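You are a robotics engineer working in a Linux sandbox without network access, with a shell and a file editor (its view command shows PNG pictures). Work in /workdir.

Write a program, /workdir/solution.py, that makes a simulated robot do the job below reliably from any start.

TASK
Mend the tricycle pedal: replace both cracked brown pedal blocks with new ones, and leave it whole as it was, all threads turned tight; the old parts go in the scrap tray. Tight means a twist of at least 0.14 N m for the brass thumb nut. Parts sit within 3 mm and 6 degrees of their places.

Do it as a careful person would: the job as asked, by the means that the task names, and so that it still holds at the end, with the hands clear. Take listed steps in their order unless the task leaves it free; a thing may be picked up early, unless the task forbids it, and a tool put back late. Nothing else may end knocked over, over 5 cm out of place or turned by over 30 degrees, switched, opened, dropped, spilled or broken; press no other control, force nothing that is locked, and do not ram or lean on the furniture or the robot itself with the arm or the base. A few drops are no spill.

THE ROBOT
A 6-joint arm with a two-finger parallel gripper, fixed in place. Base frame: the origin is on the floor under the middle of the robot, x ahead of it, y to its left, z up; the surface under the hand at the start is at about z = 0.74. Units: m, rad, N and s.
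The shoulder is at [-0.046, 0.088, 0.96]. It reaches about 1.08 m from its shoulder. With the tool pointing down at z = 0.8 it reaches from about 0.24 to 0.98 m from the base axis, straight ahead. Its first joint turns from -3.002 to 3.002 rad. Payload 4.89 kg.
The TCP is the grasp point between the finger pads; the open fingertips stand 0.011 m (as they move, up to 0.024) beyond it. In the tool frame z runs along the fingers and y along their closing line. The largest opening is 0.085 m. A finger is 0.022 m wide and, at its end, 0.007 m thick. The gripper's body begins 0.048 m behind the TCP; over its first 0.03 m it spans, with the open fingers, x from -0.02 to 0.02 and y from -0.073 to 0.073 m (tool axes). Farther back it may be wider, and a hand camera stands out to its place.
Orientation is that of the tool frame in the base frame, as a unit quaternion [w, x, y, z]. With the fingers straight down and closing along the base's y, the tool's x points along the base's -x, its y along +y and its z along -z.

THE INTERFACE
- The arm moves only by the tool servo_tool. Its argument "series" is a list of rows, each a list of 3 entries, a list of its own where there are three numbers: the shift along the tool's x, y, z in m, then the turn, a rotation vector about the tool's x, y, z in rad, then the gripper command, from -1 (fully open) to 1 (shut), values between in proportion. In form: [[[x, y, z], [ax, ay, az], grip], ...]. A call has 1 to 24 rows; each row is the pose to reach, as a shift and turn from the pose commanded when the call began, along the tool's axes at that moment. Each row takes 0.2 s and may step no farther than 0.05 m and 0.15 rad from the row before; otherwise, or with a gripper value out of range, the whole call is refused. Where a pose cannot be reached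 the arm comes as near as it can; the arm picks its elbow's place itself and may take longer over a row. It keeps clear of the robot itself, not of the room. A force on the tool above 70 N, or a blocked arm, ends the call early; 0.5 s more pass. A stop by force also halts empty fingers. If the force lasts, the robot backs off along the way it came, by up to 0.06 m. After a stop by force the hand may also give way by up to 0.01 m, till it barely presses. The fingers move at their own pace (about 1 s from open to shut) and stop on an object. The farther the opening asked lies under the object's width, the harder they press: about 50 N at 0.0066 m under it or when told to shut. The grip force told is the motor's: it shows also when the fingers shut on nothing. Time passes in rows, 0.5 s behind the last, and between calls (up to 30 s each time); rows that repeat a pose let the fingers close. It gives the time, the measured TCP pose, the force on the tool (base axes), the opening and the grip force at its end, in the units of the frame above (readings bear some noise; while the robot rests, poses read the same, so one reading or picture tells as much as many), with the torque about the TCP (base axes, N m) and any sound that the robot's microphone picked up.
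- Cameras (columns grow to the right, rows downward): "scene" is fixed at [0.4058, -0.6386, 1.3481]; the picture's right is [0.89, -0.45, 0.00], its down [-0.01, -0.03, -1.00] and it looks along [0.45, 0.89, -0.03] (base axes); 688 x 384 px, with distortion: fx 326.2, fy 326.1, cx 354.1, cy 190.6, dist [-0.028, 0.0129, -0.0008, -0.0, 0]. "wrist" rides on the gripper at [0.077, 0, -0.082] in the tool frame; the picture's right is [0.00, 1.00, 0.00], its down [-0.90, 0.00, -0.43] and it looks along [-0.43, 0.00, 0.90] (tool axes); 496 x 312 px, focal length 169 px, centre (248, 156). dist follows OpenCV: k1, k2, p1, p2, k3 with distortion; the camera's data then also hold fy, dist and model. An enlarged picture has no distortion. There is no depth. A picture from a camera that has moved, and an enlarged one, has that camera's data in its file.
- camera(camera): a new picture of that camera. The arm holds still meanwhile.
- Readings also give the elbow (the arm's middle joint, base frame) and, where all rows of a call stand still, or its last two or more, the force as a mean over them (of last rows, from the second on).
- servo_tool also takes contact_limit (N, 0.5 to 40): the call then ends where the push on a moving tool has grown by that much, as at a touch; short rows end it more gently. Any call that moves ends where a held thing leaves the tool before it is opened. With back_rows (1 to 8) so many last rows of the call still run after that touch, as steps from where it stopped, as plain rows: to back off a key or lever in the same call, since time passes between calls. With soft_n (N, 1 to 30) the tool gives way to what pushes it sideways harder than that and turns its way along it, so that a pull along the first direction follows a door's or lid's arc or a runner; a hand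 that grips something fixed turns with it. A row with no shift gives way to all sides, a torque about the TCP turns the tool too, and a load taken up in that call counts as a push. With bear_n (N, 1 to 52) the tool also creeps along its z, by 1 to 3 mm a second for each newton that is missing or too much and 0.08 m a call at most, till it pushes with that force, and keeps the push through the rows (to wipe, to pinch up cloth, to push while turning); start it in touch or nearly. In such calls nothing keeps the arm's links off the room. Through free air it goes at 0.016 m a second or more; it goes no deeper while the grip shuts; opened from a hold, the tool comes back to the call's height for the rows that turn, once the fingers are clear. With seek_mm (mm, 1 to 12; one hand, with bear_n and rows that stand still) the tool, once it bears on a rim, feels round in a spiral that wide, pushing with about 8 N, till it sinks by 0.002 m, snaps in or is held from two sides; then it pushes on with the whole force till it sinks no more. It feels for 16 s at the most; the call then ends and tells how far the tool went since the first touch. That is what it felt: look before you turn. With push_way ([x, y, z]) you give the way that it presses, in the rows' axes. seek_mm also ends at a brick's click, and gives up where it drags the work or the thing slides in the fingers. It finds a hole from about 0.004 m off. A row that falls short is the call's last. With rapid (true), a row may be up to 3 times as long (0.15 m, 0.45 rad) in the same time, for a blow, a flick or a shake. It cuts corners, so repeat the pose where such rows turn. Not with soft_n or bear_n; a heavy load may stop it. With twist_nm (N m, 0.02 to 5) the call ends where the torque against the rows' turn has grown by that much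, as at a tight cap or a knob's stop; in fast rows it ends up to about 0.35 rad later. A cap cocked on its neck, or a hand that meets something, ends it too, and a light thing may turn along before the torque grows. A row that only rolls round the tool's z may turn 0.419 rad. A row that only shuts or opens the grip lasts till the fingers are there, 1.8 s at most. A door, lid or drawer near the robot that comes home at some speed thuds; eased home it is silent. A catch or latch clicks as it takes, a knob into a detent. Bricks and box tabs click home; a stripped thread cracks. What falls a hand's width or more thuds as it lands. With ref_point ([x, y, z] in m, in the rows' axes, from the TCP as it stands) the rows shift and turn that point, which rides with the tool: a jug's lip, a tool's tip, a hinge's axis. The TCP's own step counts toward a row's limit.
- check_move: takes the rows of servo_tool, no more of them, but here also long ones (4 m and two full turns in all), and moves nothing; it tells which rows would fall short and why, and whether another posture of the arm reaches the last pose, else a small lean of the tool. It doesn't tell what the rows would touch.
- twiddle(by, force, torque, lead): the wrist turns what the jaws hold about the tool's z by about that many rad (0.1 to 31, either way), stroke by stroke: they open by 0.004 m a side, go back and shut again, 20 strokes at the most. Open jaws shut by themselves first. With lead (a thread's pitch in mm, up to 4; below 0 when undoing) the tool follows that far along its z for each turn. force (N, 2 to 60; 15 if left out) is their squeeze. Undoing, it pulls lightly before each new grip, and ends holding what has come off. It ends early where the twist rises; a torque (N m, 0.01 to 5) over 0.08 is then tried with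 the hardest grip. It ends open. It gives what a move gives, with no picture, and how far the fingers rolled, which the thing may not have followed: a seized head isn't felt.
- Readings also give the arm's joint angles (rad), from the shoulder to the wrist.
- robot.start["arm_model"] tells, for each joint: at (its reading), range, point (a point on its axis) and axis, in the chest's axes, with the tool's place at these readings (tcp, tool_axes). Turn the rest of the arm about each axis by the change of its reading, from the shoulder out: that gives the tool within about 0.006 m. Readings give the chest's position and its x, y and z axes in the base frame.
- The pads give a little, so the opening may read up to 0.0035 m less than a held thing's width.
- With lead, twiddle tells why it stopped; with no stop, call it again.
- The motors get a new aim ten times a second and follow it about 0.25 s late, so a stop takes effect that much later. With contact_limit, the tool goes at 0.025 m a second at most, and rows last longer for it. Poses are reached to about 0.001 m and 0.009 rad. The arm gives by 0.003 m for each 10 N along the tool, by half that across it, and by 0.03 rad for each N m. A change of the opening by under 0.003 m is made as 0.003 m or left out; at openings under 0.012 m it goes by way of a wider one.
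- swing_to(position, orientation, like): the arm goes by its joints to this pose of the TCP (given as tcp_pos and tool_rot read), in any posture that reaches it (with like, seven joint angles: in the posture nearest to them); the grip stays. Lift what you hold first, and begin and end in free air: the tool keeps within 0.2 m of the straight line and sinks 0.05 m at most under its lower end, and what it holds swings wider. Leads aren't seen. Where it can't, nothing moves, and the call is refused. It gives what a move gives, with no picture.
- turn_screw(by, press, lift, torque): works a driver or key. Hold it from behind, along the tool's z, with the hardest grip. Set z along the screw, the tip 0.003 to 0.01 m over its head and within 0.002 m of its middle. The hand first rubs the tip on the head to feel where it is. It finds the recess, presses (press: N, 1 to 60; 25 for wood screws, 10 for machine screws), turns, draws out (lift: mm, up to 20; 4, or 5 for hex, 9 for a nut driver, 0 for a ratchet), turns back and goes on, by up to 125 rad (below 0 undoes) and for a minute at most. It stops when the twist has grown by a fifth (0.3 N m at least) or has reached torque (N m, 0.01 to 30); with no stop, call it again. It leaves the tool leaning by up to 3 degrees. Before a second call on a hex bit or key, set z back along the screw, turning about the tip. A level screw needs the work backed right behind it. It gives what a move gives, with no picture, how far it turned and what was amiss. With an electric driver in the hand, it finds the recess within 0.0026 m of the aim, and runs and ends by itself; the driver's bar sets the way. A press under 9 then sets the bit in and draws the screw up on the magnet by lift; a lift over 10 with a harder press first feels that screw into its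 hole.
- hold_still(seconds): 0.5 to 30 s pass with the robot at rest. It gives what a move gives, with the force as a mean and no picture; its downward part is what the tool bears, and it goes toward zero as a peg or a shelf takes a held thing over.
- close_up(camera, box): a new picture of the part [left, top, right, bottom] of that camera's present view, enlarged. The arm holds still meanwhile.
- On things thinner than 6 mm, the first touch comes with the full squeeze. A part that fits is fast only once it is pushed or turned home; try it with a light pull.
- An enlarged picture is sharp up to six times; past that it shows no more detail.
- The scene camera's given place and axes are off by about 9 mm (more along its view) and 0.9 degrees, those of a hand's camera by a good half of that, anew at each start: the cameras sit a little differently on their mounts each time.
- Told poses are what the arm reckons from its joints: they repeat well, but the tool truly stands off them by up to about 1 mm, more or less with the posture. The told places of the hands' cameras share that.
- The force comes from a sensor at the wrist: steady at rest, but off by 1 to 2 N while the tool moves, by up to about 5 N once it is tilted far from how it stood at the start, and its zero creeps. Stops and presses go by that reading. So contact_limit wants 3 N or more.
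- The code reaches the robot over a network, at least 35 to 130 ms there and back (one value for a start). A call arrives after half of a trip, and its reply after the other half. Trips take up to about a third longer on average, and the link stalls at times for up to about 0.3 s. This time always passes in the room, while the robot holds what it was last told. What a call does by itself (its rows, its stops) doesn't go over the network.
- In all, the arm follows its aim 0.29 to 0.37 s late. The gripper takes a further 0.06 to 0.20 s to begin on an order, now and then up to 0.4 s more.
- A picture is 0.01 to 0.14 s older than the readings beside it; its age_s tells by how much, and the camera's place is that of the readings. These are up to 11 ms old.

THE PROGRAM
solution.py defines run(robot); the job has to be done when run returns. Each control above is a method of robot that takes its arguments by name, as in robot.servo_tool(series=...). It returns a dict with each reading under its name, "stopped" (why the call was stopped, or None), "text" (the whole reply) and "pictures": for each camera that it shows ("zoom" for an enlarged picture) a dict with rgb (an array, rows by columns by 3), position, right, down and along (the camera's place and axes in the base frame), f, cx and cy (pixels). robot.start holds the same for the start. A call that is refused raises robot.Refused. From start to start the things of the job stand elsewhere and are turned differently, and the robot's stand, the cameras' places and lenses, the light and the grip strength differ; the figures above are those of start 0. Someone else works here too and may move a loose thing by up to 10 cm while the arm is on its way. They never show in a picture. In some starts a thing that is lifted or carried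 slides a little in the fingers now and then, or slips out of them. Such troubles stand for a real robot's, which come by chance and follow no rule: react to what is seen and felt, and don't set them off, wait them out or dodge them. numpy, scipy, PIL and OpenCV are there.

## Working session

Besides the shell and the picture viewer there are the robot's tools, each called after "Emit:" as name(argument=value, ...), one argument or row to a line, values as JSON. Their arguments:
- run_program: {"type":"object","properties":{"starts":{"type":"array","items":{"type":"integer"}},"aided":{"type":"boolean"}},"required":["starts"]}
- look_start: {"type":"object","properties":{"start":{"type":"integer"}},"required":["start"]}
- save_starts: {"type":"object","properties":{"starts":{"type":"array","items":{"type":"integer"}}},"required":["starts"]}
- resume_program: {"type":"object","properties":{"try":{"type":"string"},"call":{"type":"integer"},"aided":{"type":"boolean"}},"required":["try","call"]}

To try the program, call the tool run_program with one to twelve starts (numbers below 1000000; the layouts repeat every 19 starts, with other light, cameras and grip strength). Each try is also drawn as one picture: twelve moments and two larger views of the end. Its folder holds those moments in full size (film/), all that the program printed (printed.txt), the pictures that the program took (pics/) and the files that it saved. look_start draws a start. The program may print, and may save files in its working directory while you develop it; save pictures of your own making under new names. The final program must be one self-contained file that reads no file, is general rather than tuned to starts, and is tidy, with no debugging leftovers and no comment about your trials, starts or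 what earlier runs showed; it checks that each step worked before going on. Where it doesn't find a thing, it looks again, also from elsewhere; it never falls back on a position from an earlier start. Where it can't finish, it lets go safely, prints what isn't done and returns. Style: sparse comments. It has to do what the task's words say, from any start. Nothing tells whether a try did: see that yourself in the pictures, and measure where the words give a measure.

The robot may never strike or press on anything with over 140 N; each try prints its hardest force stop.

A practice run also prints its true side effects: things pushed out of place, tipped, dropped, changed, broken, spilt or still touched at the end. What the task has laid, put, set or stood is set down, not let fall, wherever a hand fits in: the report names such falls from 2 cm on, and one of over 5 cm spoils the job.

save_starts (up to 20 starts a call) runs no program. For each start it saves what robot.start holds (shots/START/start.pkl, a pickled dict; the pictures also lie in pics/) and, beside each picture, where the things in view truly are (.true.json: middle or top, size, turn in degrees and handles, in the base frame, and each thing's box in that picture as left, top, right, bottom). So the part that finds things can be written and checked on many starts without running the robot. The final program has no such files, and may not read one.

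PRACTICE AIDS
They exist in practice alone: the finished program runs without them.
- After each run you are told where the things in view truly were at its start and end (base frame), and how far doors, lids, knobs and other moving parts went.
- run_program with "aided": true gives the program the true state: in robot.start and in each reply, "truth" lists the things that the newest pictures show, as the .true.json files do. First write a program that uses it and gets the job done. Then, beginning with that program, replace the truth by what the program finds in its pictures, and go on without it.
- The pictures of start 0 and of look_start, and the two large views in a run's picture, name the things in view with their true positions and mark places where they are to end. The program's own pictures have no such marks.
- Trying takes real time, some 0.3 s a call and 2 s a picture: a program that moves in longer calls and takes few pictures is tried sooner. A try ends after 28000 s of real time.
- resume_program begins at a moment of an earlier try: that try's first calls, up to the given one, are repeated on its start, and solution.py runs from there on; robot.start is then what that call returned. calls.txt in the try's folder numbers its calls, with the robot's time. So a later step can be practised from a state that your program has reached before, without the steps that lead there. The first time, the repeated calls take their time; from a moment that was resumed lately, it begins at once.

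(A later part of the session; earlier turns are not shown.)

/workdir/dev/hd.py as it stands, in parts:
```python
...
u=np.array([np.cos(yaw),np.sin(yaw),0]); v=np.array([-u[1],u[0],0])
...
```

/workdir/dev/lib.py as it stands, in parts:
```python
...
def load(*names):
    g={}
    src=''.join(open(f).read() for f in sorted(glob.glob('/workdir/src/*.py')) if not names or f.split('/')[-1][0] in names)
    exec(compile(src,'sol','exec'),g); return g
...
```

```bash
cd /workdir; ls; ls src dev runs; cat src/a_geom.py src/b_parts.py
```

```text
dev
pics
runs
shots
solution.py
src
start0
dev:
all_scene_0.png
all_scene_12.png
all_scene_18.png
all_scene_6.png
all_wrist_0.png
all_wrist_12.png
base0.py
e1.py
e10.py
e2.py
e3.py
e4.py
e5.py
e6.py
e7.py
e8.py
e9.py
hd.py
lib.py
m.png
m4.pkl
mont.py
sheet.py
t.py
t1.py
t2.py
t3.py
t4.py
t5.py

runs:
002_start1
003_start4
004_start4
005_start4
006_start4
007_start4
008_start4
009_start4
010_start4
011_start4
012_start4
013_start4
014_start10
014_start14
014_start3
014_start7
015_start4

src:
a_geom.py
b_parts.py
c_view.py
"""Mends the tricycle pedal: strips it, swaps both blocks and builds it up again."""
import itertools

import cv2
import numpy as np
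from scipy import ndimage
from scipy.spatial import ConvexHull
from scipy.spatial.transform import Rotation

MM = 0.001
X, Y, Z = np.eye(3)


# ---------------------------------------------------------------- poses

def unit(v):
    return v / np.linalg.norm(v)


def rot(vector):
    return Rotation.from_rotvec(vector).as_matrix()


def rotvec(R):
    return Rotation.from_matrix(R).as_rotvec()


def pose(p=(0, 0, 0), R=np.eye(3)):
    T = np.eye(4)
    T[:3, :3], T[:3, 3] = R, p
    return T


def inv(T):
    return pose(-T[:3, :3].T @ T[:3, 3], T[:3, :3].T)


def apply(T, points):
    return np.asarray(points, float) @ T[:3, :3].T + T[:3, 3]


def shifted(T, by):
    return pose(by) @ T


def nudged(T, step):
    """T shifted by step[:3] and turned about its own origin by step[3:], in base axes."""
    return pose(T[:3, 3] + step[:3], rot(step[3:]) @ T[:3, :3])


def bearing(v):
    return float(np.arctan2(v[1], v[0]))


def wrap(angle, period=2 * np.pi):
    return (angle + period / 2) % period - period / 2


def angle_between(a, b):
    return float(np.arccos(np.clip(unit(a) @ unit(b), -1, 1)))


def apart(a, b):
    return float(np.linalg.norm(np.asarray(a)[:2] - np.asarray(b)[:2]))


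def facing(heading, lean=0.0):
    """Fingers down, the camera looking toward the heading; lean tips the fingers that way too."""
    return rot(Z * heading) @ np.diag([-1.0, 1.0, -1.0]) @ rot(-Y * lean)


# ---------------------------------------------------------------- shapes

def circle(radius, n=32):
    a = np.arange(n) * 2 * np.pi / n
    return radius * np.c_[np.cos(a), np.sin(a)]


def oblong(length, width, corner=0.0):
    a = np.linspace(0, np.pi / 2, 7 if corner else 1)
    arcs = []
    for k, sign in enumerate([(1, 1), (-1, 1), (-1, -1), (1, -1)]):
        middle = np.multiply(sign, (length / 2 - corner, width / 2 - corner))
        arcs.append(middle + corner * np.c_[np.cos(a + k * np.pi / 2), np.sin(a + k * np.pi / 2)])
    return np.vstack(arcs)


def loop(outline, z, x=0.0):
    return np.c_[outline + (x, 0), np.full(len(outline), z)] * MM


def prism(outline, low, high, x=0.0):
    return np.vstack([loop(outline, low, x), loop(outline, high, x)])


def lathe(*profile):
    return np.vstack([loop(circle(radius), z) for radius, z in profile])


def box(xs, ys, zs):
    return np.array(list(itertools.product(xs, ys, zs))) * MM


class Shape:
    """Convex pieces, plus marks (a loop and the normal of its face), with points along all edges."""

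    def __init__(self, pieces, marks=(), spacing=1.5 * MM):
        self.pieces = list(pieces)
        self.corners = np.vstack(self.pieces)
        self.planes, edges = [], []
        for corners in self.pieces:
            hull = ConvexHull(corners)
            self.planes.append(np.unique(hull.equations.round(7), axis=0))
            normals = hull.equations[:, :3]
            for face, k in np.ndindex(len(normals), 3):
                other = hull.neighbors[face, k]
                bend = normals[face] @ normals[other]
                if face < other and bend < 0.9999:
                    a, b = corners[np.delete(hull.simplices[face], k)]
                    edges.append((a, b, normals[face], normals[other], bend < 0.5))
        for line, normal in marks:
            edges += [(a, b, normal, normal, True) for a, b in zip(line, np.roll(line, 1, axis=0))]
        rows = []
        for a, b, first, second, sharp in edges:
            length = np.linalg.norm(b - a)
            n = max(1, round(length / spacing))
            rows += [np.r_[a + (b - a) * (k + 0.5) / n, (b - a) / length, first, second, sharp,
                           length / n / spacing] for k in range(n)]
        rows = np.array(rows)
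        self.points, self.along, self.first, self.second = np.split(rows[:, :12], 4, axis=1)
        self.sharp, self.share = rows[:, 12] > 0, rows[:, 13]

    def hides(self, points, eye):
        """Which points the shape covers as seen from the eye, all in its own frame."""
        hidden = np.zeros(len(points), bool)
        for planes in self.planes:
            start = points @ planes[:, :3].T + planes[:, 3] + 0.1 * MM
            end = planes[:, :3] @ eye + planes[:, 3] + 0.1 * MM
            with np.errstate(divide="ignore", invalid="ignore"):
                crossing = start / (start - end)
            enter = np.where(start > 0, np.where(end > 0, np.inf, crossing), 0).max(axis=1)
            leave = np.where((start <= 0) & (end > 0), crossing, 1).min(axis=1)
            hidden |= enter < leave
        return hidden

    def depth(self, points):
        """Roughly how far points lie outside the shape (below 0: inside), in its own frame."""
        return np.min([(points @ p[:, :3].T + p[:, 3]).max(axis=1) for p in self.planes], axis=0)


# ---------------------------------------------------------------- the parts (mm, z up from each one's foot)

class Kind:
    """A kind of part: its shape and colour, how it is gripped and how it sits on the pedal."""

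    def __init__(self, name, colour, shape, width, hold, waist, seat, post, period, rests):
        self.name, self.colour, self.shape = name, colour, shape
        self.width = width * MM  # across the fingers
        self.hold = hold * MM  # where the fingertips end in a grip from above
        self.waist = waist * MM  # where a grip from any other side takes it
        self.seat = seat * MM  # its foot over the stand's, once in place
        self.post = post * MM  # the tip of the post that it goes over
        self.period = period  # of its turn about z; 0 if round
        self.rests = rests  # the tilts (rad) at which it may come to rest
        self.height = shape.corners[:, 2].max()


def bore(outline, z, up=1, x=0.0):
    return loop(outline, z, x), Z * up


ROD = 32
RIBS = np.vstack([oblong(22, 16), oblong(16, 22)])
BLOCK_SHAPE = Shape([np.vstack([prism(oblong(20, 20, 1), 0, 64), prism(RIBS, 2, 62)])],
                    [bore(oblong(8, 8), 64), bore(oblong(8, 8), 0, -1)])
PLATE_SHAPE = Shape([prism(oblong(90, 26, 6), 0, 3), prism(circle(11), 3, 13)],
                    [bore(circle(8), 13), bore(circle(8), 0, -1)]
                    + [bore(circle(3.2, 16), z, up, x) for x in (-ROD, ROD) for z, up in ((3, 1), (0, -1))])
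NUT_SHAPE = Shape([prism(circle(7), 0, 8.5), lathe((7, 8.5), (10, 10), (10, 20))],
                  [bore(circle(2.7, 16), 20), bore(circle(2.7, 16), 0, -1)])
BUSH_SHAPE = Shape([prism(circle(7), 0, 10), prism(circle(12), 10, 17)],
                   [bore(circle(4.3, 16), 17), bore(circle(4.3, 16), 0, -1)])
CAP_SHAPE = Shape([lathe((11, 0), (11, 9), (10.3, 12), (8, 14.2), (5.5, 15.3), (2, 16))],
                  [bore(circle(4.2, 16), 0, -1)])

LYING = np.pi / 2
NEW = Kind("new block", "white", BLOCK_SHAPE, 22, 44, 32, 39, 116.5, np.pi / 2, (0, LYING))
OLD = Kind("old block", "brown", BLOCK_SHAPE, 22, 44, 32, 39, 116.5, np.pi / 2, (0, LYING))
PLATE = Kind("end plate", "red", PLATE_SHAPE, 22, 4.2, 3, 103, 132, np.pi, (0, np.pi, LYING))
NUT = Kind("thumb nut", "brass", NUT_SHAPE, 20, 11.5, 15, 106, 116.5, 0, (0, np.pi, LYING, 1.3))
BUSH = Kind("spindle bush", "white", BUSH_SHAPE, 24, 10.7, 13.5, 106, 132, 0, (0, np.pi, LYING, 1.1))
CAP = Kind("dust cap", "black", CAP_SHAPE, 22, 3, 5.5, 123, 132, 0, (0, np.pi, LYING))
PITCH = 0.8 * MM

STAND = Shape([prism(oblong(120, 80), 0, 20), prism(oblong(90, 26, 7), 36, 39), prism(circle(7.6), 20, 103),
               lathe((4, 103), (4, 131), (3, 132))]
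              + [prism(oblong(6.4, 6.4), 39, 99, x) for x in (-ROD, ROD)]
              + [prism(circle(2.3, 16), 99, 116.5, x) for x in (-ROD, ROD)])
TRAY = Shape([prism(oblong(130, 110, 12), 0, 28)], spacing=3 * MM)
TRAY_WALLS = Shape([box((-65, 65), (-55, 55), (0, 4))]
                   + [box((-65, 65), (s * 51, s * 55), (0, 28)) for s in (-1, 1)]
                   + [box((s * 61, s * 65), (-55, 55), (0, 28)) for s in (-1, 1)], spacing=3 * MM)
BOARD = Shape([prism(oblong(600, 300), -9, 0)], spacing=6 * MM)
```

```bash
cd /workdir; cat src/c_view.py dev/lib.py dev/base0.py dev/t5.py dev/mont.py
```

```text
# ---------------------------------------------------------------- pictures

class View:
    """One picture. Its camera stands at the told pose times the mount's measured error."""

    def __init__(self, picture, mount=np.eye(4), screens=()):
        left, _, right = np.linalg.svd(np.column_stack([picture[k] for k in ("right", "down", "along")]))
        self.told = pose(picture["position"], left @ right)
        self.eye = self.told @ mount
        self.f = picture["f"]
        self.middle = np.array([picture["cx"], picture["cy"]]) - 0.5
        self.rgb = cv2.GaussianBlur(np.asarray(picture["rgb"], np.float32), (0, 0), 0.8)
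        self.size = np.array(self.rgb.shape[1::-1])
        self.screens = list(screens)

    def project(self, points):
        local = apply(inv(self.eye), points)
        return self.middle + self.f * local[..., :2] / np.maximum(local[..., 2:], 0.01)

    def on_level(self, pixels, z):
        flat = (np.asarray(pixels, float) - self.middle) / self.f
        rays = np.concatenate([flat, np.ones_like(flat[..., :1])], axis=-1) @ self.eye[:3, :3].T
        return self.eye[:3, 3] + rays * (z - self.eye[2, 3]) / np.minimum(rays[..., 2:], -0.05)

    def inside(self, pixels, margin=2):
        return np.all((pixels >= margin) & (pixels <= self.size - 1 - margin), axis=-1)

    def pixels_per_metre(self, point):
        return self.f / max(apply(inv(self.eye), point)[2], 0.01)

    def sample(self, pixels, image=None):
        grid = pixels.astype(np.float32)
        return cv2.remap(self.rgb if image is None else image, grid[..., 0], grid[..., 1],
                         cv2.INTER_LINEAR, borderMode=cv2.BORDER_REPLICATE)

    def mask(self, shape, T):
        out = np.zeros(self.rgb.shape[:2], np.uint8)
        for corners in shape.pieces:
            pixels = np.clip(self.project(apply(T, corners)), -4000, 4000)
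            cv2.fillConvexPoly(out, cv2.convexHull((pixels * 8).round().astype(np.int32)), 1, shift=3)
        return out > 0

    def edges(self, shape, T, screens=()):
        """The shape's edge points in sight: places, pixels, normals in the picture and weights."""
        eye = apply(inv(T), self.eye[:3, 3])
        sight = eye - shape.points
        first, second = (shape.first * sight).sum(1) > 0, (shape.second * sight).sum(1) > 0
        keep = np.flatnonzero((first != second) | (shape.sharp & first))
        keep = keep[~shape.hides(shape.points[keep], eye)]
        keep = keep[self.inside(self.project(apply(T, shape.points[keep])))]
        for other, place in [*self.screens, *screens]:
            back = inv(place)
            keep = keep[~other.hides(apply(back @ T, shape.points[keep]), apply(back, self.eye[:3, 3]))]
        points = apply(T, shape.points[keep])
        pixels = self.project(points)
        step = self.project(points + 1e-4 * shape.along[keep] @ T[:3, :3].T) - pixels
        length = np.linalg.norm(step, axis=1) + 1e-12
        across = step[:, ::-1] * (1, -1) / length[:, None]
        foreshortening = length / max(np.percentile(length, 80), 1e-12) if len(keep) else length
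        return points, pixels, across, shape.share[keep] * np.minimum(foreshortening, 1)

    def contrast(self, pixels, across, offsets):
        """The colour step across the edge, at offsets (pixels) along its normal."""
        spots = pixels[:, None] + across[:, None] * offsets[None, :, None]
        step = self.sample(spots + across[:, None]) - self.sample(spots - across[:, None])
        return np.linalg.norm(step, axis=2)

    def measure(self, shape, T, reach, screens=()):
        """How far (m) the picture's edges lie from the shape's, and how a shift changes that."""
        points, pixels, across, weight = self.edges(shape, T, screens)
        if len(points) < 4:
            return np.zeros((0, 3)), np.zeros(0), np.zeros((0, 3)), np.zeros(0)
        scale = self.pixels_per_metre(points.mean(0))
        span = max(1.5, reach * scale)
        offsets = np.arange(-np.ceil(span) - 1, np.ceil(span) + 1.1, 0.5)
        step = self.contrast(pixels, across, offsets)
        peak = np.zeros_like(step, bool)
        peak[:, 1:-1] = (step[:, 1:-1] >= step[:, :-2]) & (step[:, 1:-1] > step[:, 2:])
        merit = peak * step / (step + 25) * np.exp(-0.5 * (offsets / span) ** 2)
        row, best = np.arange(len(step)), np.clip(merit.argmax(1), 1, len(offsets) - 2)
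        low, mid, high = (step[row, best + k] for k in (-1, 0, 1))
        miss = offsets[best] + 0.25 * np.clip((high - low) / np.maximum(2 * mid - low - high, 1e-6), -1, 1)
        weight = weight * peak[row, best] * mid ** 2 / (mid ** 2 + 15 ** 2)
        slope = np.stack([((self.project(points + 1e-4 * axis) - pixels) * across).sum(1) for axis in (X, Y, Z)], 1)
        return points, miss / scale, slope / (1e-4 * scale), weight

    def support(self, shape, T, screens=()):
        """The share of the shape's edges that the picture shows where they belong."""
        points, pixels, across, weight = self.edges(shape, T, screens)
        if len(points) < 8:
            return 0.0
        offsets = np.arange(-4, 4.1, 0.5)
        step = self.contrast(pixels, across, offsets)
        near = np.abs(offsets) <= np.clip(0.5 * MM * self.pixels_per_metre(points.mean(0)), 1, 2)
        here = step[:, near].max(1)
        found = here ** 2 / (here ** 2 + 12 ** 2) * np.clip(here / (step.max(1) + 1e-6), 0, 1) ** 2
        return float(found @ weight / weight.sum())

    def align(self, shape, T, reach, screens=()):
        """Slides the shape's outline over the picture; gives the best pose at that height and its merit."""
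        points, pixels, across, weight = self.edges(shape, T, screens)
        if len(points) < 8:
            return T, 0.0
        middle = points.mean(0)
        span = reach * self.pixels_per_metre(middle)
        stride = max(1.0, span / 14)
        soft = cv2.GaussianBlur(self.rgb, (0, 0), stride * 0.7)
        line = np.arange(-span, span + 0.01, stride)
        slides = np.stack(np.meshgrid(line, line), -1).reshape(-1, 2)
        few = slice(None, None, max(1, len(points) // 250))
        spots, side = pixels[few, None] + slides, across[few, None] * stride
        step = np.linalg.norm(self.sample(spots + side, soft) - self.sample(spots - side, soft), axis=2)
        merit = weight[few] @ (step / (step + 20)) / weight[few].sum()
        target = self.on_level(self.project(middle) + slides[merit.argmax()], middle[2])
        return shifted(T, target - middle), float(merit.max())


FLAT = np.eye(6)[[0, 1, 5]]
LEVEL = np.eye(6)[[0, 1, 2, 5]]
FREE = np.eye(6)


def robust_step(jacobian, miss, weight, noise, stiffness):
    step = np.zeros(jacobian.shape[1])
    for _ in range(4):
        w = weight / (1 + ((miss - jacobian @ step) / noise) ** 2) ** 2
        step = np.linalg.solve(jacobian.T @ (jacobian * w[:, None]) + np.diag(stiffness), jacobian.T @ (w * miss))
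    return step


def twist_rows(points, slope, origin):
    return np.c_[slope, np.cross(points - origin, slope)]


def fit(views, shape, T, freedom=FLAT, reach=2 * MM, screens=(), rounds=7):
    """Refines a pose along the rows of freedom (shift and turn, base axes) till the edges agree."""
    stiffness = freedom ** 2 @ np.r_[[0.05] * 3, [2e-5] * 3]
    for span in np.geomspace(reach, 0.5 * MM, rounds):
        points, miss, slope, weight = map(np.concatenate, zip(*(v.measure(shape, T, span, screens) for v in views)))
        if len(miss) < 8:
            break
        jacobian = twist_rows(points, slope, T[:3, 3]) @ freedom.T
        T = nudged(T, robust_step(jacobian, miss, weight, 0.7 * span, stiffness) @ freedom)
    return T


def calibrate(views, shape, T, mount, reach=3 * MM):
    """Finds the camera's mounting error together with the pose of a shape seen from many sides."""
    stiffness = np.r_[[0.01] * 3, 1e-5, [0.01] * 3, [1e-5] * 3]
    for span in np.geomspace(reach, 0.5 * MM, 10):
        jacobians, misses, weights = [], [], []
        for view in views:
            view.eye = view.told @ mount
            points, miss, slope, weight = view.measure(shape, T, span)
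            own = twist_rows(apply(inv(view.eye), points), slope @ view.eye[:3, :3], 0)
            jacobians.append(np.c_[twist_rows(points, slope, T[:3, 3]) @ LEVEL.T, -own])
            misses.append(miss)
            weights.append(weight)
        step = robust_step(np.vstack(jacobians), np.concatenate(misses), np.concatenate(weights), 0.7 * span, stiffness)
        T, mount = nudged(T, step[:4] @ LEVEL), mount @ pose(step[4:7], rot(step[7:]))
    for view in views:
        view.eye = view.told @ mount
    return T, mount
import glob, pickle, json, sys
import numpy as np
np.set_printoptions(precision=4,suppress=True,linewidth=170)
def load(*names):
    g={}
    src=''.join(open(f).read() for f in sorted(glob.glob('/workdir/src/*.py')) if not names or f.split('/')[-1][0] in names)
    exec(compile(src,'sol','exec'),g); return g
def draw(view,items,scale=2,screens=()):
    import cv2
    im=cv2.resize(view.rgb[:,:,::-1].clip(0,255).astype(np.uint8),None,fx=scale,fy=scale,interpolation=cv2.INTER_CUBIC)
    for k,(sh,T) in enumerate(items):
        _,px,_,_=view.edges(sh,T,screens)
        for p in px: cv2.circle(im,tuple(((p+0.5)*scale*8-4).astype(int).tolist()),7,[(255,255,0),(255,0,255),(0,255,0)][k%3],-1,cv2.LINE_AA,3)
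    return im
def grid(ims,w,out='/workdir/dev/m.png'):
    import cv2
    H=max(i.shape[0] for i in ims); W=max(i.shape[1] for i in ims); L=[]
    for i in ims:
        c=np.zeros((H,W,3),np.uint8); c[:i.shape[0],:i.shape[1]]=i; L.append(c)
    while len(L)%w: L.append(np.zeros_like(L[0]))
    cv2.imwrite(out,np.vstack([np.hstack(L[i:i+w]) for i in range(0,len(L),w)]))
def picfile(p):
    import cv2
    d=json.load(open(p[:-4]+'.json')); d['rgb']=cv2.imread(p)[:,:,::-1].copy(); return d
import numpy as np, cv2, pickle
from scipy.spatial.transform import Rotation as Rot
np.set_printoptions(precision=4,suppress=True,linewidth=160)
Z=np.array([0,0,1.])
def quat(R):
    x,y,z,w=Rot.from_matrix(R).as_quat(); return [float(w),float(x),float(y),float(z)]
def down(yaw):
    c,s=np.cos(yaw),np.sin(yaw)
    return np.array([[-c,-s,0],[-s,c,0],[0,0,-1.]])
class Arm:
    def __init__(s,robot):
        s.robot=robot; s.take(robot.start); s.g=1-2*min(s.width,0.085)/0.085 if s.last['grip_force']<5 else 1
    def take(s,r,tag=None):
        s.last=r
        if 'tcp_pos' in r:
            s.pos=np.array(r['tcp_pos']); w,x,y,z=r['tool_rot']; s.R=Rot.from_quat([x,y,z,w]).as_matrix()
            s.F=np.array(r['wrist_force']); s.T=np.array(r['ft_torque']); s.width=r['grip_width']
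        if tag:
            extra=[l for l in r['text'].split('\n') if not l.startswith(('time_s','tcp_pos','tool_rot','wrist_force','ft_torque','grip_','joint angles','elbow','chest','joints allow','mean force'))]
            print(tag,'t',r['time_s'],s.pos,'F',s.F,'T',s.T,'w',s.width,r['grip_force'],'j6',r['joint angles'][6],[e[:60] for e in extra])
        return r
    def swing(s,p,R,tag=None):
        return s.take(s.robot.swing_to(position=[float(a) for a in p],orientation=quat(R)),tag)
    def move(s,p,R=None,step=0.03,hold=0,tag=None,**kw):
        d=s.R.T@(np.array(p)-s.pos); rv=np.zeros(3) if R is None else Rot.from_matrix(s.R.T@R).as_rotvec()
        n=int(min(24-hold,max(1,np.ceil(np.linalg.norm(d)/step),np.ceil(np.linalg.norm(rv)/0.12))))
        rows=[[list(map(float,d*k/n)),list(map(float,rv*k/n)),float(s.g)] for k in list(range(1,n+1))+[n]*hold]
        return s.take(s.robot.servo_tool(series=rows,**kw),tag)
    def shift(s,d,**kw): return s.move(s.pos+np.array(d),**kw)
    def grip(s,w,tag=None,n=1):
        s.g=float(np.clip(1-2*w/0.085,-1,1))
        return s.take(s.robot.servo_tool(series=[[[0,0,0],[0,0,0],s.g]]*n),tag)
    def goto(s,p,R,tag=None):
        s.move(p,R); return s.move(p,R,tag=tag)
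    def still(s,t=0.5,tag=None): return s.take(s.robot.hold_still(seconds=t),tag)
    def zoom(s,P,k=4):
        c=s.pos+s.R@[0.077,0,-0.082]; d=s.R.T@(np.array(P)-c)
        z=d@[-0.431,0,0.902]; x=248+169.2*d[1]/z; y=156+169.2*(d@[-0.902,0,-0.431])/z
        w,h=248/k,156/k
        x=np.clip(x,w,496-w); y=np.clip(y,h,312-h)
        r=s.robot.close_up(camera='wrist',box=[int(x-w),int(y-h),int(x+w),int(y+h)])
        s.truth=r.get('truth'); return r['pictures']['zoom']
    def show(s,*names):
        r=s.robot.camera(camera='wrist')
        for t in r['truth']:
            if any(n in t['name'] for n in names): print('   ',t['name'],t.get('centre'),t.get('yaw'),t.get('tilt'))
        return r['truth']
from lib import *
globals().update(load('a','b','c'))
items=[(STAND,pose())]+[(k.shape,pose((x*MM,0,k.seat))) for k,x in [(OLD,-32),(OLD,32),(PLATE,0),(NUT,-32),(NUT,32),(BUSH,0),(CAP,0)]]
S=Shape([apply(T,p) for s,T in items for p in s.pieces],[bore(circle(2.7,16),126,1,x) for x in(-32,32)])
al=unit(np.array([-0.4303,0,0.9027])); XN=pose([0.0768,0,-0.082],np.c_[Y,np.cross(al,Y),al])
import __main__
for s in (3,7,14):
    d=pickle.load(open(f'/workdir/runs/014_start{s}/log.pkl','rb'))
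    c=d['c'];yaw=d['yaw'];u=np.array([np.cos(yaw),np.sin(yaw),0]);v=np.cross(Z,u);head=yaw+np.pi/2
    P=lambda x,y,z:c+u*x+v*y+Z*z
    cmd=[]
    for dy,off,z,k in [(0,0.03,0.93,2.5),(1.57,0.03,0.93,2.5),(2.6,0.0,0.925,2.5),(-1.57,0.06,0.94,2.5),(-0.7,0.0,0.925,2.5)]:
        R=facing(head+dy); cmd.append(pose(P(0,0,z)-R[:,0]*off,R))
    T0=pose(d['c']+Z*0.749,rot(Z*d['yaw']))
    for mode in ('told','tcp','cmd'):
        V=[View(l['pic']) for l in d['log'][3:8]]
        for vv,l,C in zip(V,d['log'][3:8],cmd):
            if mode=='tcp': vv.told=pose(l['pos'],l['R'])@XN
            if mode=='cmd': vv.told=C@XN
            vv.eye=vv.told
        A=[];b=[]
        for vv in V:
            T=fit([vv],S,vv.align(S,T0,0.02)[0],LEVEL,0.004,rounds=10)
            A.append(np.c_[np.eye(3),-vv.eye[:3,:3]]); b.append(T[:3,3])
        A.append(np.r_[Z,0,0,0][None]); b.append([0.749])
        x=np.linalg.lstsq(np.vstack(A),np.concatenate(b),rcond=None)[0]
        T,M=calibrate(V,S,pose(x[:3],T0[:3,:3]),pose(x[3:]))
        res=np.array([(fit([vv],S,T,FLAT,0.001)-T)[:2,3]*1000 for vv in V])
        print(s,mode,'T',((T-T0)[:3,3]*1000).round(2),'M',(M[:3,3]*1000).round(1),np.degrees(rotvec(M[:3,:3])).round(2),np.mean([vv.support(S,T) for vv in V]).round(3),'rms',np.sqrt((res**2).mean()).round(3))
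import sys, cv2, numpy as np
def mont(paths,out,w=2,scale=1.0,label=True):
    ims=[cv2.imread(p) for p in paths]
    ims=[cv2.resize(i,None,fx=scale,fy=scale,interpolation=cv2.INTER_CUBIC) for i in ims]
    H=max(i.shape[0] for i in ims); W=max(i.shape[1] for i in ims)
    L=[]
    for i,p in zip(ims,paths):
        c=np.zeros((H,W,3),np.uint8); c[:i.shape[0],:i.shape[1]]=i
        if label: cv2.putText(c,p.split('/')[-1][:-4],(3,14),0,0.45,(0,255,255),1)
        L.append(c)
    while len(L)%w: L.append(np.zeros_like(L[0]))
    cv2.imwrite(out,np.vstack([np.hstack(L[i:i+w]) for i in range(0,len(L),w)]))
if __name__=='__main__':
    mont(sys.argv[4:],sys.argv[1],int(sys.argv[2]),float(sys.argv[3]))
```

```bash
cd /workdir; cat dev/hd.py dev/e10.py; ls runs/014_start3 runs/014_start3/pics; python -c "
import pickle,json
d=pickle.load(open('shots/10/start.pkl','rb'))
for k,v in d.items():
    if k=='pictures': print(k,{a:list(b.keys()) for a,b in v.items()})
    else: print(k,v)
"; ls shots/10 shots/10/pics; cat shots/10/pics/*scene.true.json | head -c 5000
```

```text
c=np.array([0.615,0.35,0.]); yaw=np.radians(-90)
u=np.array([np.cos(yaw),np.sin(yaw),0]); v=np.array([-u[1],u[0],0])
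R=down(yaw); TIP=0.0238
P=lambda x,y,z:c+u*x+v*y+Z*z
def park(a,x,y,below,w=0.034):
    a.goto(P(x,y,0.95),R)
    a.goto(P(x,y,0.749+TIP+below+0.006),R)
    a.shift([0,0,-0.012],step=0.001,contact_limit=3,tag='touch')
    a.grip(w); a.goto(P(x,y,0.95),R)
def roll(a,ang,dz,tag=None,**kw):
    n=int(np.ceil(abs(ang)/0.4))
    rows=[[[0,0,float(dz*k/n)],[0,0,float(ang*k/n)],a.g] for k in range(1,n+1)]
    return a.take(a.robot.servo_tool(series=rows,**kw),tag)
def undo(a,tag=None):
    for s in range(14):
        a.grip(0.017)
        roll(a,-5.6,-5.6/6.283*0.001)
        z=a.pos[2]
        a.move(a.pos+Z*0.002,tag=tag)
        if a.F[2]>-2.0 and a.pos[2]-z>0.001: print('free',s,a.pos); return
        rows=[[[0,0,0.002],[0,0,0],a.g]]
        a.take(a.robot.servo_tool(series=rows))
        a.grip(0.026)
        roll(a,5.6,0)
def run(robot):
    a=Arm(robot); a.g=1-2*0.018/0.085
    def tray(x):
        a.goto(P(x,0.075,0.96),R); a.goto(P(x,0.075,0.753+0.047+TIP+0.006),R)
        a.shift([0,0,-0.012],step=0.001,contact_limit=3); a.grip(0.036); a.goto(P(x,0.075,0.95),R)
    tray(0.23)
    R0=down(0.)
    a.goto(P(0.016,-0.1,0.98),R0); a.grip(0.085)
    Rt=R0@Rot.from_rotvec([0,-1.0,0]).as_matrix()
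    a.goto(P(0.016,-0.1,0.98),Rt); a.goto(P(0.016,-0.03,0.885),Rt)
    a.zoom(P(0.016,0,0.863),5)
    a.zoom(P(0.016,0,0.79),4)
    a.goto(P(0.016,-0.1,0.98),Rt); a.goto(P(0.03,0.11,0.98),R0); a.goto(P(0.03,0.11,0.83),R0@Rot.from_rotvec([0,0.0,0]).as_matrix()) if False else None
    Rs=down(np.pi/2)@Rot.from_rotvec([0,-0.8,0]).as_matrix()
    a.goto([0.66,0.52,0.98],R0)
    a.goto([0.62,0.53,0.9],R0@Rot.from_rotvec([0,-0.9,0]).as_matrix())
    a.goto([0.64,0.56,0.83],R0@Rot.from_rotvec([0,-0.9,0]).as_matrix())
    a.zoom([0.69,0.582,0.79],3.5)
    a.goto([0.62,0.53,0.9],R0); a.goto([0.74,0.582,0.86],R0)
    a.zoom([0.69,0.582,0.81],6)
    a.goto([0.74,0.582,0.95],R0); a.goto([0.72,0.25,0.95],R0)
    Rs=down(np.pi/2-0.6)@Rot.from_rotvec([0,-0.75,0]).as_matrix()
    a.goto([0.72,0.28,0.9],Rs); a.goto([0.73,0.31,0.84],Rs)
    a.zoom([0.715,0.32,0.757],4)
    a.goto([0.72,0.28,0.9],Rs); a.goto([0.78,0.34,0.9],R0); a.goto([0.79,0.34,0.81],R0)
    a.zoom([0.735,0.34,0.757],3)
runs/014_start3:
calls.txt
film
film.png
log.pkl
pics
printed.txt
solution.py

runs/014_start3/pics:
000_scene.json
000_scene.png
000_wrist.json
000_wrist.png
002_wrist.json
002_wrist.png
004_wrist.json
004_wrist.png
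005_zoom.json
005_zoom.png
008_zoom.json
008_zoom.png
010_zoom.json
010_zoom.png
013_zoom.json
013_zoom.png
016_zoom.json
016_zoom.png
018_zoom.json
018_zoom.png
022_zoom.json
022_zoom.png
024_zoom.json
024_zoom.png
026_zoom.json
026_zoom.png
028_zoom.json
028_zoom.png
stopped None
text time_s: 0.0
tcp_pos: [0.4232, 0.181, 1.0781]
tool_rot: [0.0, 0.0, 1.0, -0.001]
wrist_force: [0.0, 0.0, 0.0]
ft_torque: [0.0, 0.0, 0.0]
grip_width: 0.0852
grip_force: 0.1
joint angles: [0.127, -0.251, 0.0, 1.953, 1.703, 1.573, 0.127]
elbow: [-0.046, -0.006, 1.372]
chest position: [0.0001, -0.0001, 0.9599]
chest axes: [[1.0, 0.0, 0.0], [0.0, 1.0, 0.0], [0.0, 0.0, 1.0]]
time_s 0.0
tcp_pos [0.4232, 0.181, 1.0781]
tool_rot [0.0, 0.0, 1.0, -0.001]
wrist_force [0.0, 0.0, 0.0]
ft_torque [0.0, 0.0, 0.0]
grip_width 0.0852
grip_force 0.1
joint angles [0.127, -0.251, 0.0, 1.953, 1.703, 1.573, 0.127]
elbow [-0.046, -0.006, 1.372]
chest position [0.0001, -0.0001, 0.9599]
chest axes [[1.0, 0.0, 0.0], [0.0, 1.0, 0.0], [0.0, 0.0, 1.0]]
pictures {'scene': ['position', 'right', 'down', 'along', 'f', 'cx', 'cy', 'fy', 'dist', 'model', 'age_s', 'rgb'], 'wrist': ['position', 'right', 'down', 'along', 'f', 'cx', 'cy', 'age_s', 'rgb']}
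arm_model {'at': [0.12689, -0.25098, 0.0, 1.9539, 1.70344, 1.57202, 0.12654], 'range': [[-2.96706, 2.96706], [-1.65806, 1.95477], [0.0, 0.0], [0.03491, 2.86234], [-1.15192, 4.76475], [-2.96706, 2.96706], [-3.05433, 3.05433]], 'point': [[0.06, 0.0, 0.0], [0.0425, 0.1369, 0.0], [0.0425, 0.1369, 0.0], [-0.0456, -0.0064, 0.4117], [0.3399, 0.0428, 0.3601], [0.3238, 0.1688, 0.3601], [0.4231, 0.1813, 0.2601]], 'axis': [[0.0, 0.0, 1.0], [-0.1266, 0.992, 0.0], [0.0, 0.0, 0.0], [-0.1266, 0.992, 0.0], [0.1266, -0.992, 0.0], [-0.992, -0.1266, -0.0006], [0.0007, -0.0012, -1.0]], 'slides': [False, False, False, False, False, False, False], 'tcp': [0.4232, 0.1811, 0.1181], 'tool_axes': [[-1.0, -0.0004, -0.0007], [-0.0004, 1.0, -0.0012], [0.0007, -0.0012, -1.0]]}
shots/10:
pics
start.pkl

shots/10/pics:
000_scene.json
000_scene.png
000_scene.true.json
000_wrist.json
000_wrist.png
000_wrist.true.json
{"time_s": 0.0, "things": [{"name": "new white pedal block", "centre": [0.744, 0.793, 0.751], "size": [0.022, 0.022, 0.064], "yaw": -173.0, "tilt": 90, "foot_top_z": [0.74, 0.762], "box": [168, 165, 181, 172]}, {"name": "new white pedal block", "centre": [0.785, 0.705, 0.781], "size": [0.022, 0.022, 0.064], "yaw": 123.0, "tilt": 0, "foot_top_z": [0.749, 0.813], "box": [185, 157, 195, 170]}, {"name": "red end plate", "centre": [0.715, 0.45, 0.858], "size": [0.09, 0.026, 0.013], "yaw": -90.0, "tilt": 0, "foot_top_z": [0.852, 0.865], "box": [198, 163, 215, 167]}, {"name": "brass thumb nut", "centre": [0.715, 0.418, 0.865], "size": [0.02, 0.02, 0.02], "yaw": -90.0, "tilt": 0, "foot_top_z": [0.855, 0.875], "box": [207, 160, 212, 166]}, {"name": "black dust cap", "centre": [0.715, 0.45, 0.88], "size": [0.022, 0.022, 0.016], "yaw": -90.0, "tilt": 0, "foot_top_z": [0.872, 0.888], "box": [202, 157, 208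, 162]}, {"name": "cracked brown pedal block", "centre": [0.715, 0.482, 0.82], "size": [0.022, 0.022, 0.064], "yaw": -90.0, "tilt": 0, "foot_top_z": [0.788, 0.852], "box": [199, 164, 208, 177]}, {"name": "cracked brown pedal block", "centre": [0.715, 0.418, 0.82], "size": [0.022, 0.022, 0.064], "yaw": -90.0, "tilt": 0, "foot_top_z": [0.788, 0.852], "box": [207, 166, 218, 180]}, {"name": "scrap tray", "top": [0.79, 0.245, 0.753], "size": [0.124, 0.104], "yaw": -90.0}]}
```

View /workdir/start0/pics/000_wrist.png

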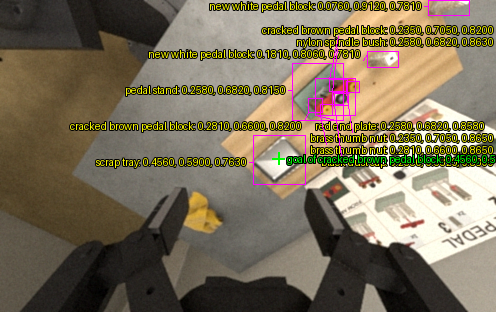

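View /workdir/start0/pics/000_scene.png

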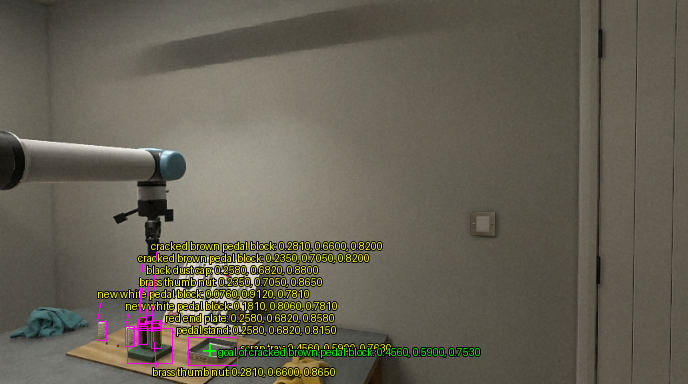

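```bash
cd /workdir; python - <<'E'
import json,glob,pickle,numpy as np
for s in range(19):
    th={}
    for f in glob.glob(f'shots/{s}/pics/*.true.json'):
        for t in json.load(open(f))['things']:
            th[(t['name'],tuple(t.get('centre',t.get('top'))))]=t
    d=pickle.load(open(f'shots/{s}/start.pkl','rb'))
    pl=[t for t in th.values() if 'plate' in t['name'] or 'stand' in t['name'] or 'cap' in t['name']]
    if not pl: print(s,'none',d['tcp_pos']); continue
    c=np.array(pl[0]['centre'][:2]); yaw=np.radians(pl[0]['yaw']); u=np.array([np.cos(yaw),np.sin(yaw)]); v=np.array([-u[1],u[0]])
    out=[]
    for t in th.values():
        if 'new' in t['name']:
            p=np.array(t['centre'][:2]); out.append(f"u{(p-c)@u:+.3f} v{(p-c)@v:+.3f} r{np.hypot(p[0]-.06,p[1]):.3f} z{t['centre'][2]} yaw{t['yaw']:.0f} t{t['tilt']}")
    print(s,c,pl[0]['yaw'],f"r{np.hypot(c[0]-.06,c[1]):.2f} az{np.degrees(np.arctan2(c[1],c[0]-.06)):.0f}",np.round(d['tcp_pos'],2),' | '.join(out))
E
python dev/mont.py dev/m.png 3 1 runs/014_start14/pics/00[245]*.png runs/014_start14/pics/0{08,10,13,16,18,22,24,26,28}_zoom.png
```

```text
0 [0.258 0.682] -45.0 r0.71 az74 [0.3  0.49 1.15] u-0.142 v+0.033 r0.815 z0.781 yaw-137 t0 | u-0.291 v+0.034 r0.912 z0.781 yaw166 t0
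1 [ 0.45  -0.615] -180.0 r0.73 az-58 [-0.01 -0.56  1.08] u-0.128 v+0.023 r0.822 z0.781 yaw-136 t0 | u-0.175 v-0.084 r0.775 z0.781 yaw-97 t0
2 [0.152 0.718] -45.0 r0.72 az83 [0.01 0.56 1.11] u-0.242 v+0.049 r0.925 z0.781 yaw-43 t0 | u-0.170 v-0.014 r0.829 z0.781 yaw-53 t0
3 [0.329 0.682] -45.0 r0.73 az68 [0.33 0.42 1.04] u-0.177 v-0.077 r0.758 z0.781 yaw18 t0 | u-0.343 v+0.053 r0.964 z0.751 yaw-44 t90
4 [0.615 0.35 ] -90.0 r0.66 az32 [0.49 0.21 1.07] u-0.232 v+0.075 r0.858 z0.781 yaw125 t0 | u-0.127 v+0.024 r0.750 z0.781 yaw-11 t0
5 [0.152 0.718] -45.0 r0.72 az83 [-0.11  0.56  1.14] u-0.289 v+0.039 r0.954 z0.781 yaw11 t0 | u-0.180 v-0.071 r0.800 z0.781 yaw68 t0
6 [0.615 0.25 ] -90.0 r0.61 az24 [0.3  0.53 1.12] u-0.275 v+0.019 r0.778 z0.781 yaw22 t0 | u-0.169 v+0.031 r0.720 z0.781 yaw-44 t0
7 [0.293 0.647] -45.0 r0.69 az70 [-0.06  0.46  1.09] u-0.240 v+0.073 r0.876 z0.781 yaw-179 t0 | u-0.177 v-0.064 r0.730 z0.781 yaw173 t0
8 [0.293 0.647] -45.0 r0.69 az70 [-0.05  0.54  1.12] u-0.165 v-0.029 r0.749 z0.781 yaw63 t0 | u-0.285 v+0.083 r0.911 z0.781 yaw135 t0
9 [0.258 0.612] -45.0 r0.64 az72 [0.13 0.53 1.07] u-0.223 v+0.103 r0.851 z0.781 yaw-32 t0 | u-0.255 v+0.042 r0.823 z0.781 yaw61 t0
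10 [0.715 0.45 ] -90.0 r0.79 az34 [0.42 0.18 1.08] u-0.343 v+0.029 r1.047 z0.751 yaw-173 t90 | u-0.255 v+0.070 r1.011 z0.781 yaw123 t0
11 [0.187 0.753] -45.0 r0.76 az80 [-0.04  0.48  1.1 ] u-0.180 v-0.052 r0.845 z0.781 yaw-1 t0 | u-0.274 v+0.033 r0.971 z0.781 yaw19 t0
12 [0.223 0.647] -45.0 r0.67 az76 [0.25 0.43 1.06] u-0.121 v-0.011 r0.728 z0.781 yaw-108 t0 | u-0.258 v+0.067 r0.877 z0.781 yaw32 t0
13 [0.223 0.647] -45.0 r0.67 az76 [0.17 0.46 1.08] u-0.288 v+0.081 r0.908 z0.781 yaw-139 t0 | u-0.225 v+0.082 r0.866 z0.781 yaw120 t0
14 [0.187 0.682] -45.0 r0.69 az79 [0.1  0.48 1.1 ] u-0.281 v+0.060 r0.923 z0.781 yaw-71 t0 | u-0.192 v-0.125 r0.735 z0.751 yaw-77 t90
15 [0.187 0.682] -45.0 r0.69 az79 [0.07 0.57 1.14] u-0.141 v-0.008 r0.776 z0.781 yaw102 t0 | u-0.184 v-0.049 r0.778 z0.781 yaw-113 t0
16 [0.615 0.4  ] -90.0 r0.68 az36 [0.56 0.02 1.12] u-0.266 v-0.003 r0.865 z0.781 yaw-47 t0 | u-0.270 v+0.040 r0.896 z0.781 yaw-16 t0
17 [0.258 0.753] -45.0 r0.78 az75 [-0.06  0.56  1.11] u-0.275 v+0.028 r0.967 z0.781 yaw21 t0 | u-0.185 v+0.020 r0.902 z0.781 yaw-150 t0
18 [0.152 0.718] -45.0 r0.72 az83 [0.08 0.53 1.09] u-0.121 v+0.026 r0.822 z0.781 yaw43 t0 | u-0.245 v+0.100 r0.962 z0.781 yaw-36 t0[ WARN:0@0.026] global loadsave.cpp:275 findDecoder imread_('runs/014_start14/pics/008_zoom.png'): can't open/read file: check file path/integrity
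[ WARN:0@0.032] global loadsave.cpp:275 findDecoder imread_('runs/014_start14/pics/013_zoom.png'): can't open/read file: check file path/integrity
[ WARN:0@0.032] global loadsave.cpp:275 findDecoder imread_('runs/014_start14/pics/016_zoom.png'): can't open/read file: check file path/integrity
[ WARN:0@0.032] global loadsave.cpp:275 findDecoder imread_('runs/014_start14/pics/018_zoom.png'): can't open/read file: check file path/integrity
[ WARN:0@0.032] global loadsave.cpp:275 findDecoder imread_('runs/014_start14/pics/022_zoom.png'): can't open/read file: check file path/integrity
[ WARN:0@0.032] global loadsave.cpp:275 findDecoder imread_('runs/014_start14/pics/024_zoom.png'): can't open/read file: check file path/integrity
[ WARN:0@0.032] global loadsave.cpp:275 findDecoder imread_('runs/014_start14/pics/026_zoom.png'): can't open/read file: check file path/integrity
[ WARN:0@0.032] global loadsave.cpp:275 findDecoder imread_('runs/014_start14/pics/028_zoom.png'): can't open/read file: check file path/integrity
Traceback (most recent call last):
  File "/workdir/dev/mont.py", line 14, in <module>
    mont(sys.argv[4:],sys.argv[1],int(sys.argv[2]),float(sys.argv[3]))
    ~~~~^^^^^^^^^^^^^^^^^^^^^^^^^^^^^^^^^^^^^^^^^^^^^^^^^^^^^^^^^^^^^^
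  File "/workdir/dev/mont.py", line 4, in mont
    ims=[cv2.resize(i,None,fx=scale,fy=scale,interpolation=cv2.INTER_CUBIC) for i in ims]
         ~~~~~~~~~~^^^^^^^^^^^^^^^^^^^^^^^^^^^^^^^^^^^^^^^^^^^^^^^^^^^^^^^^
cv2.error: OpenCV(4.12.0) /io/opencv/modules/imgproc/src/resize.cpp:4208: error: (-215:Assertion failed) !ssize.empty() in function 'resize'
```

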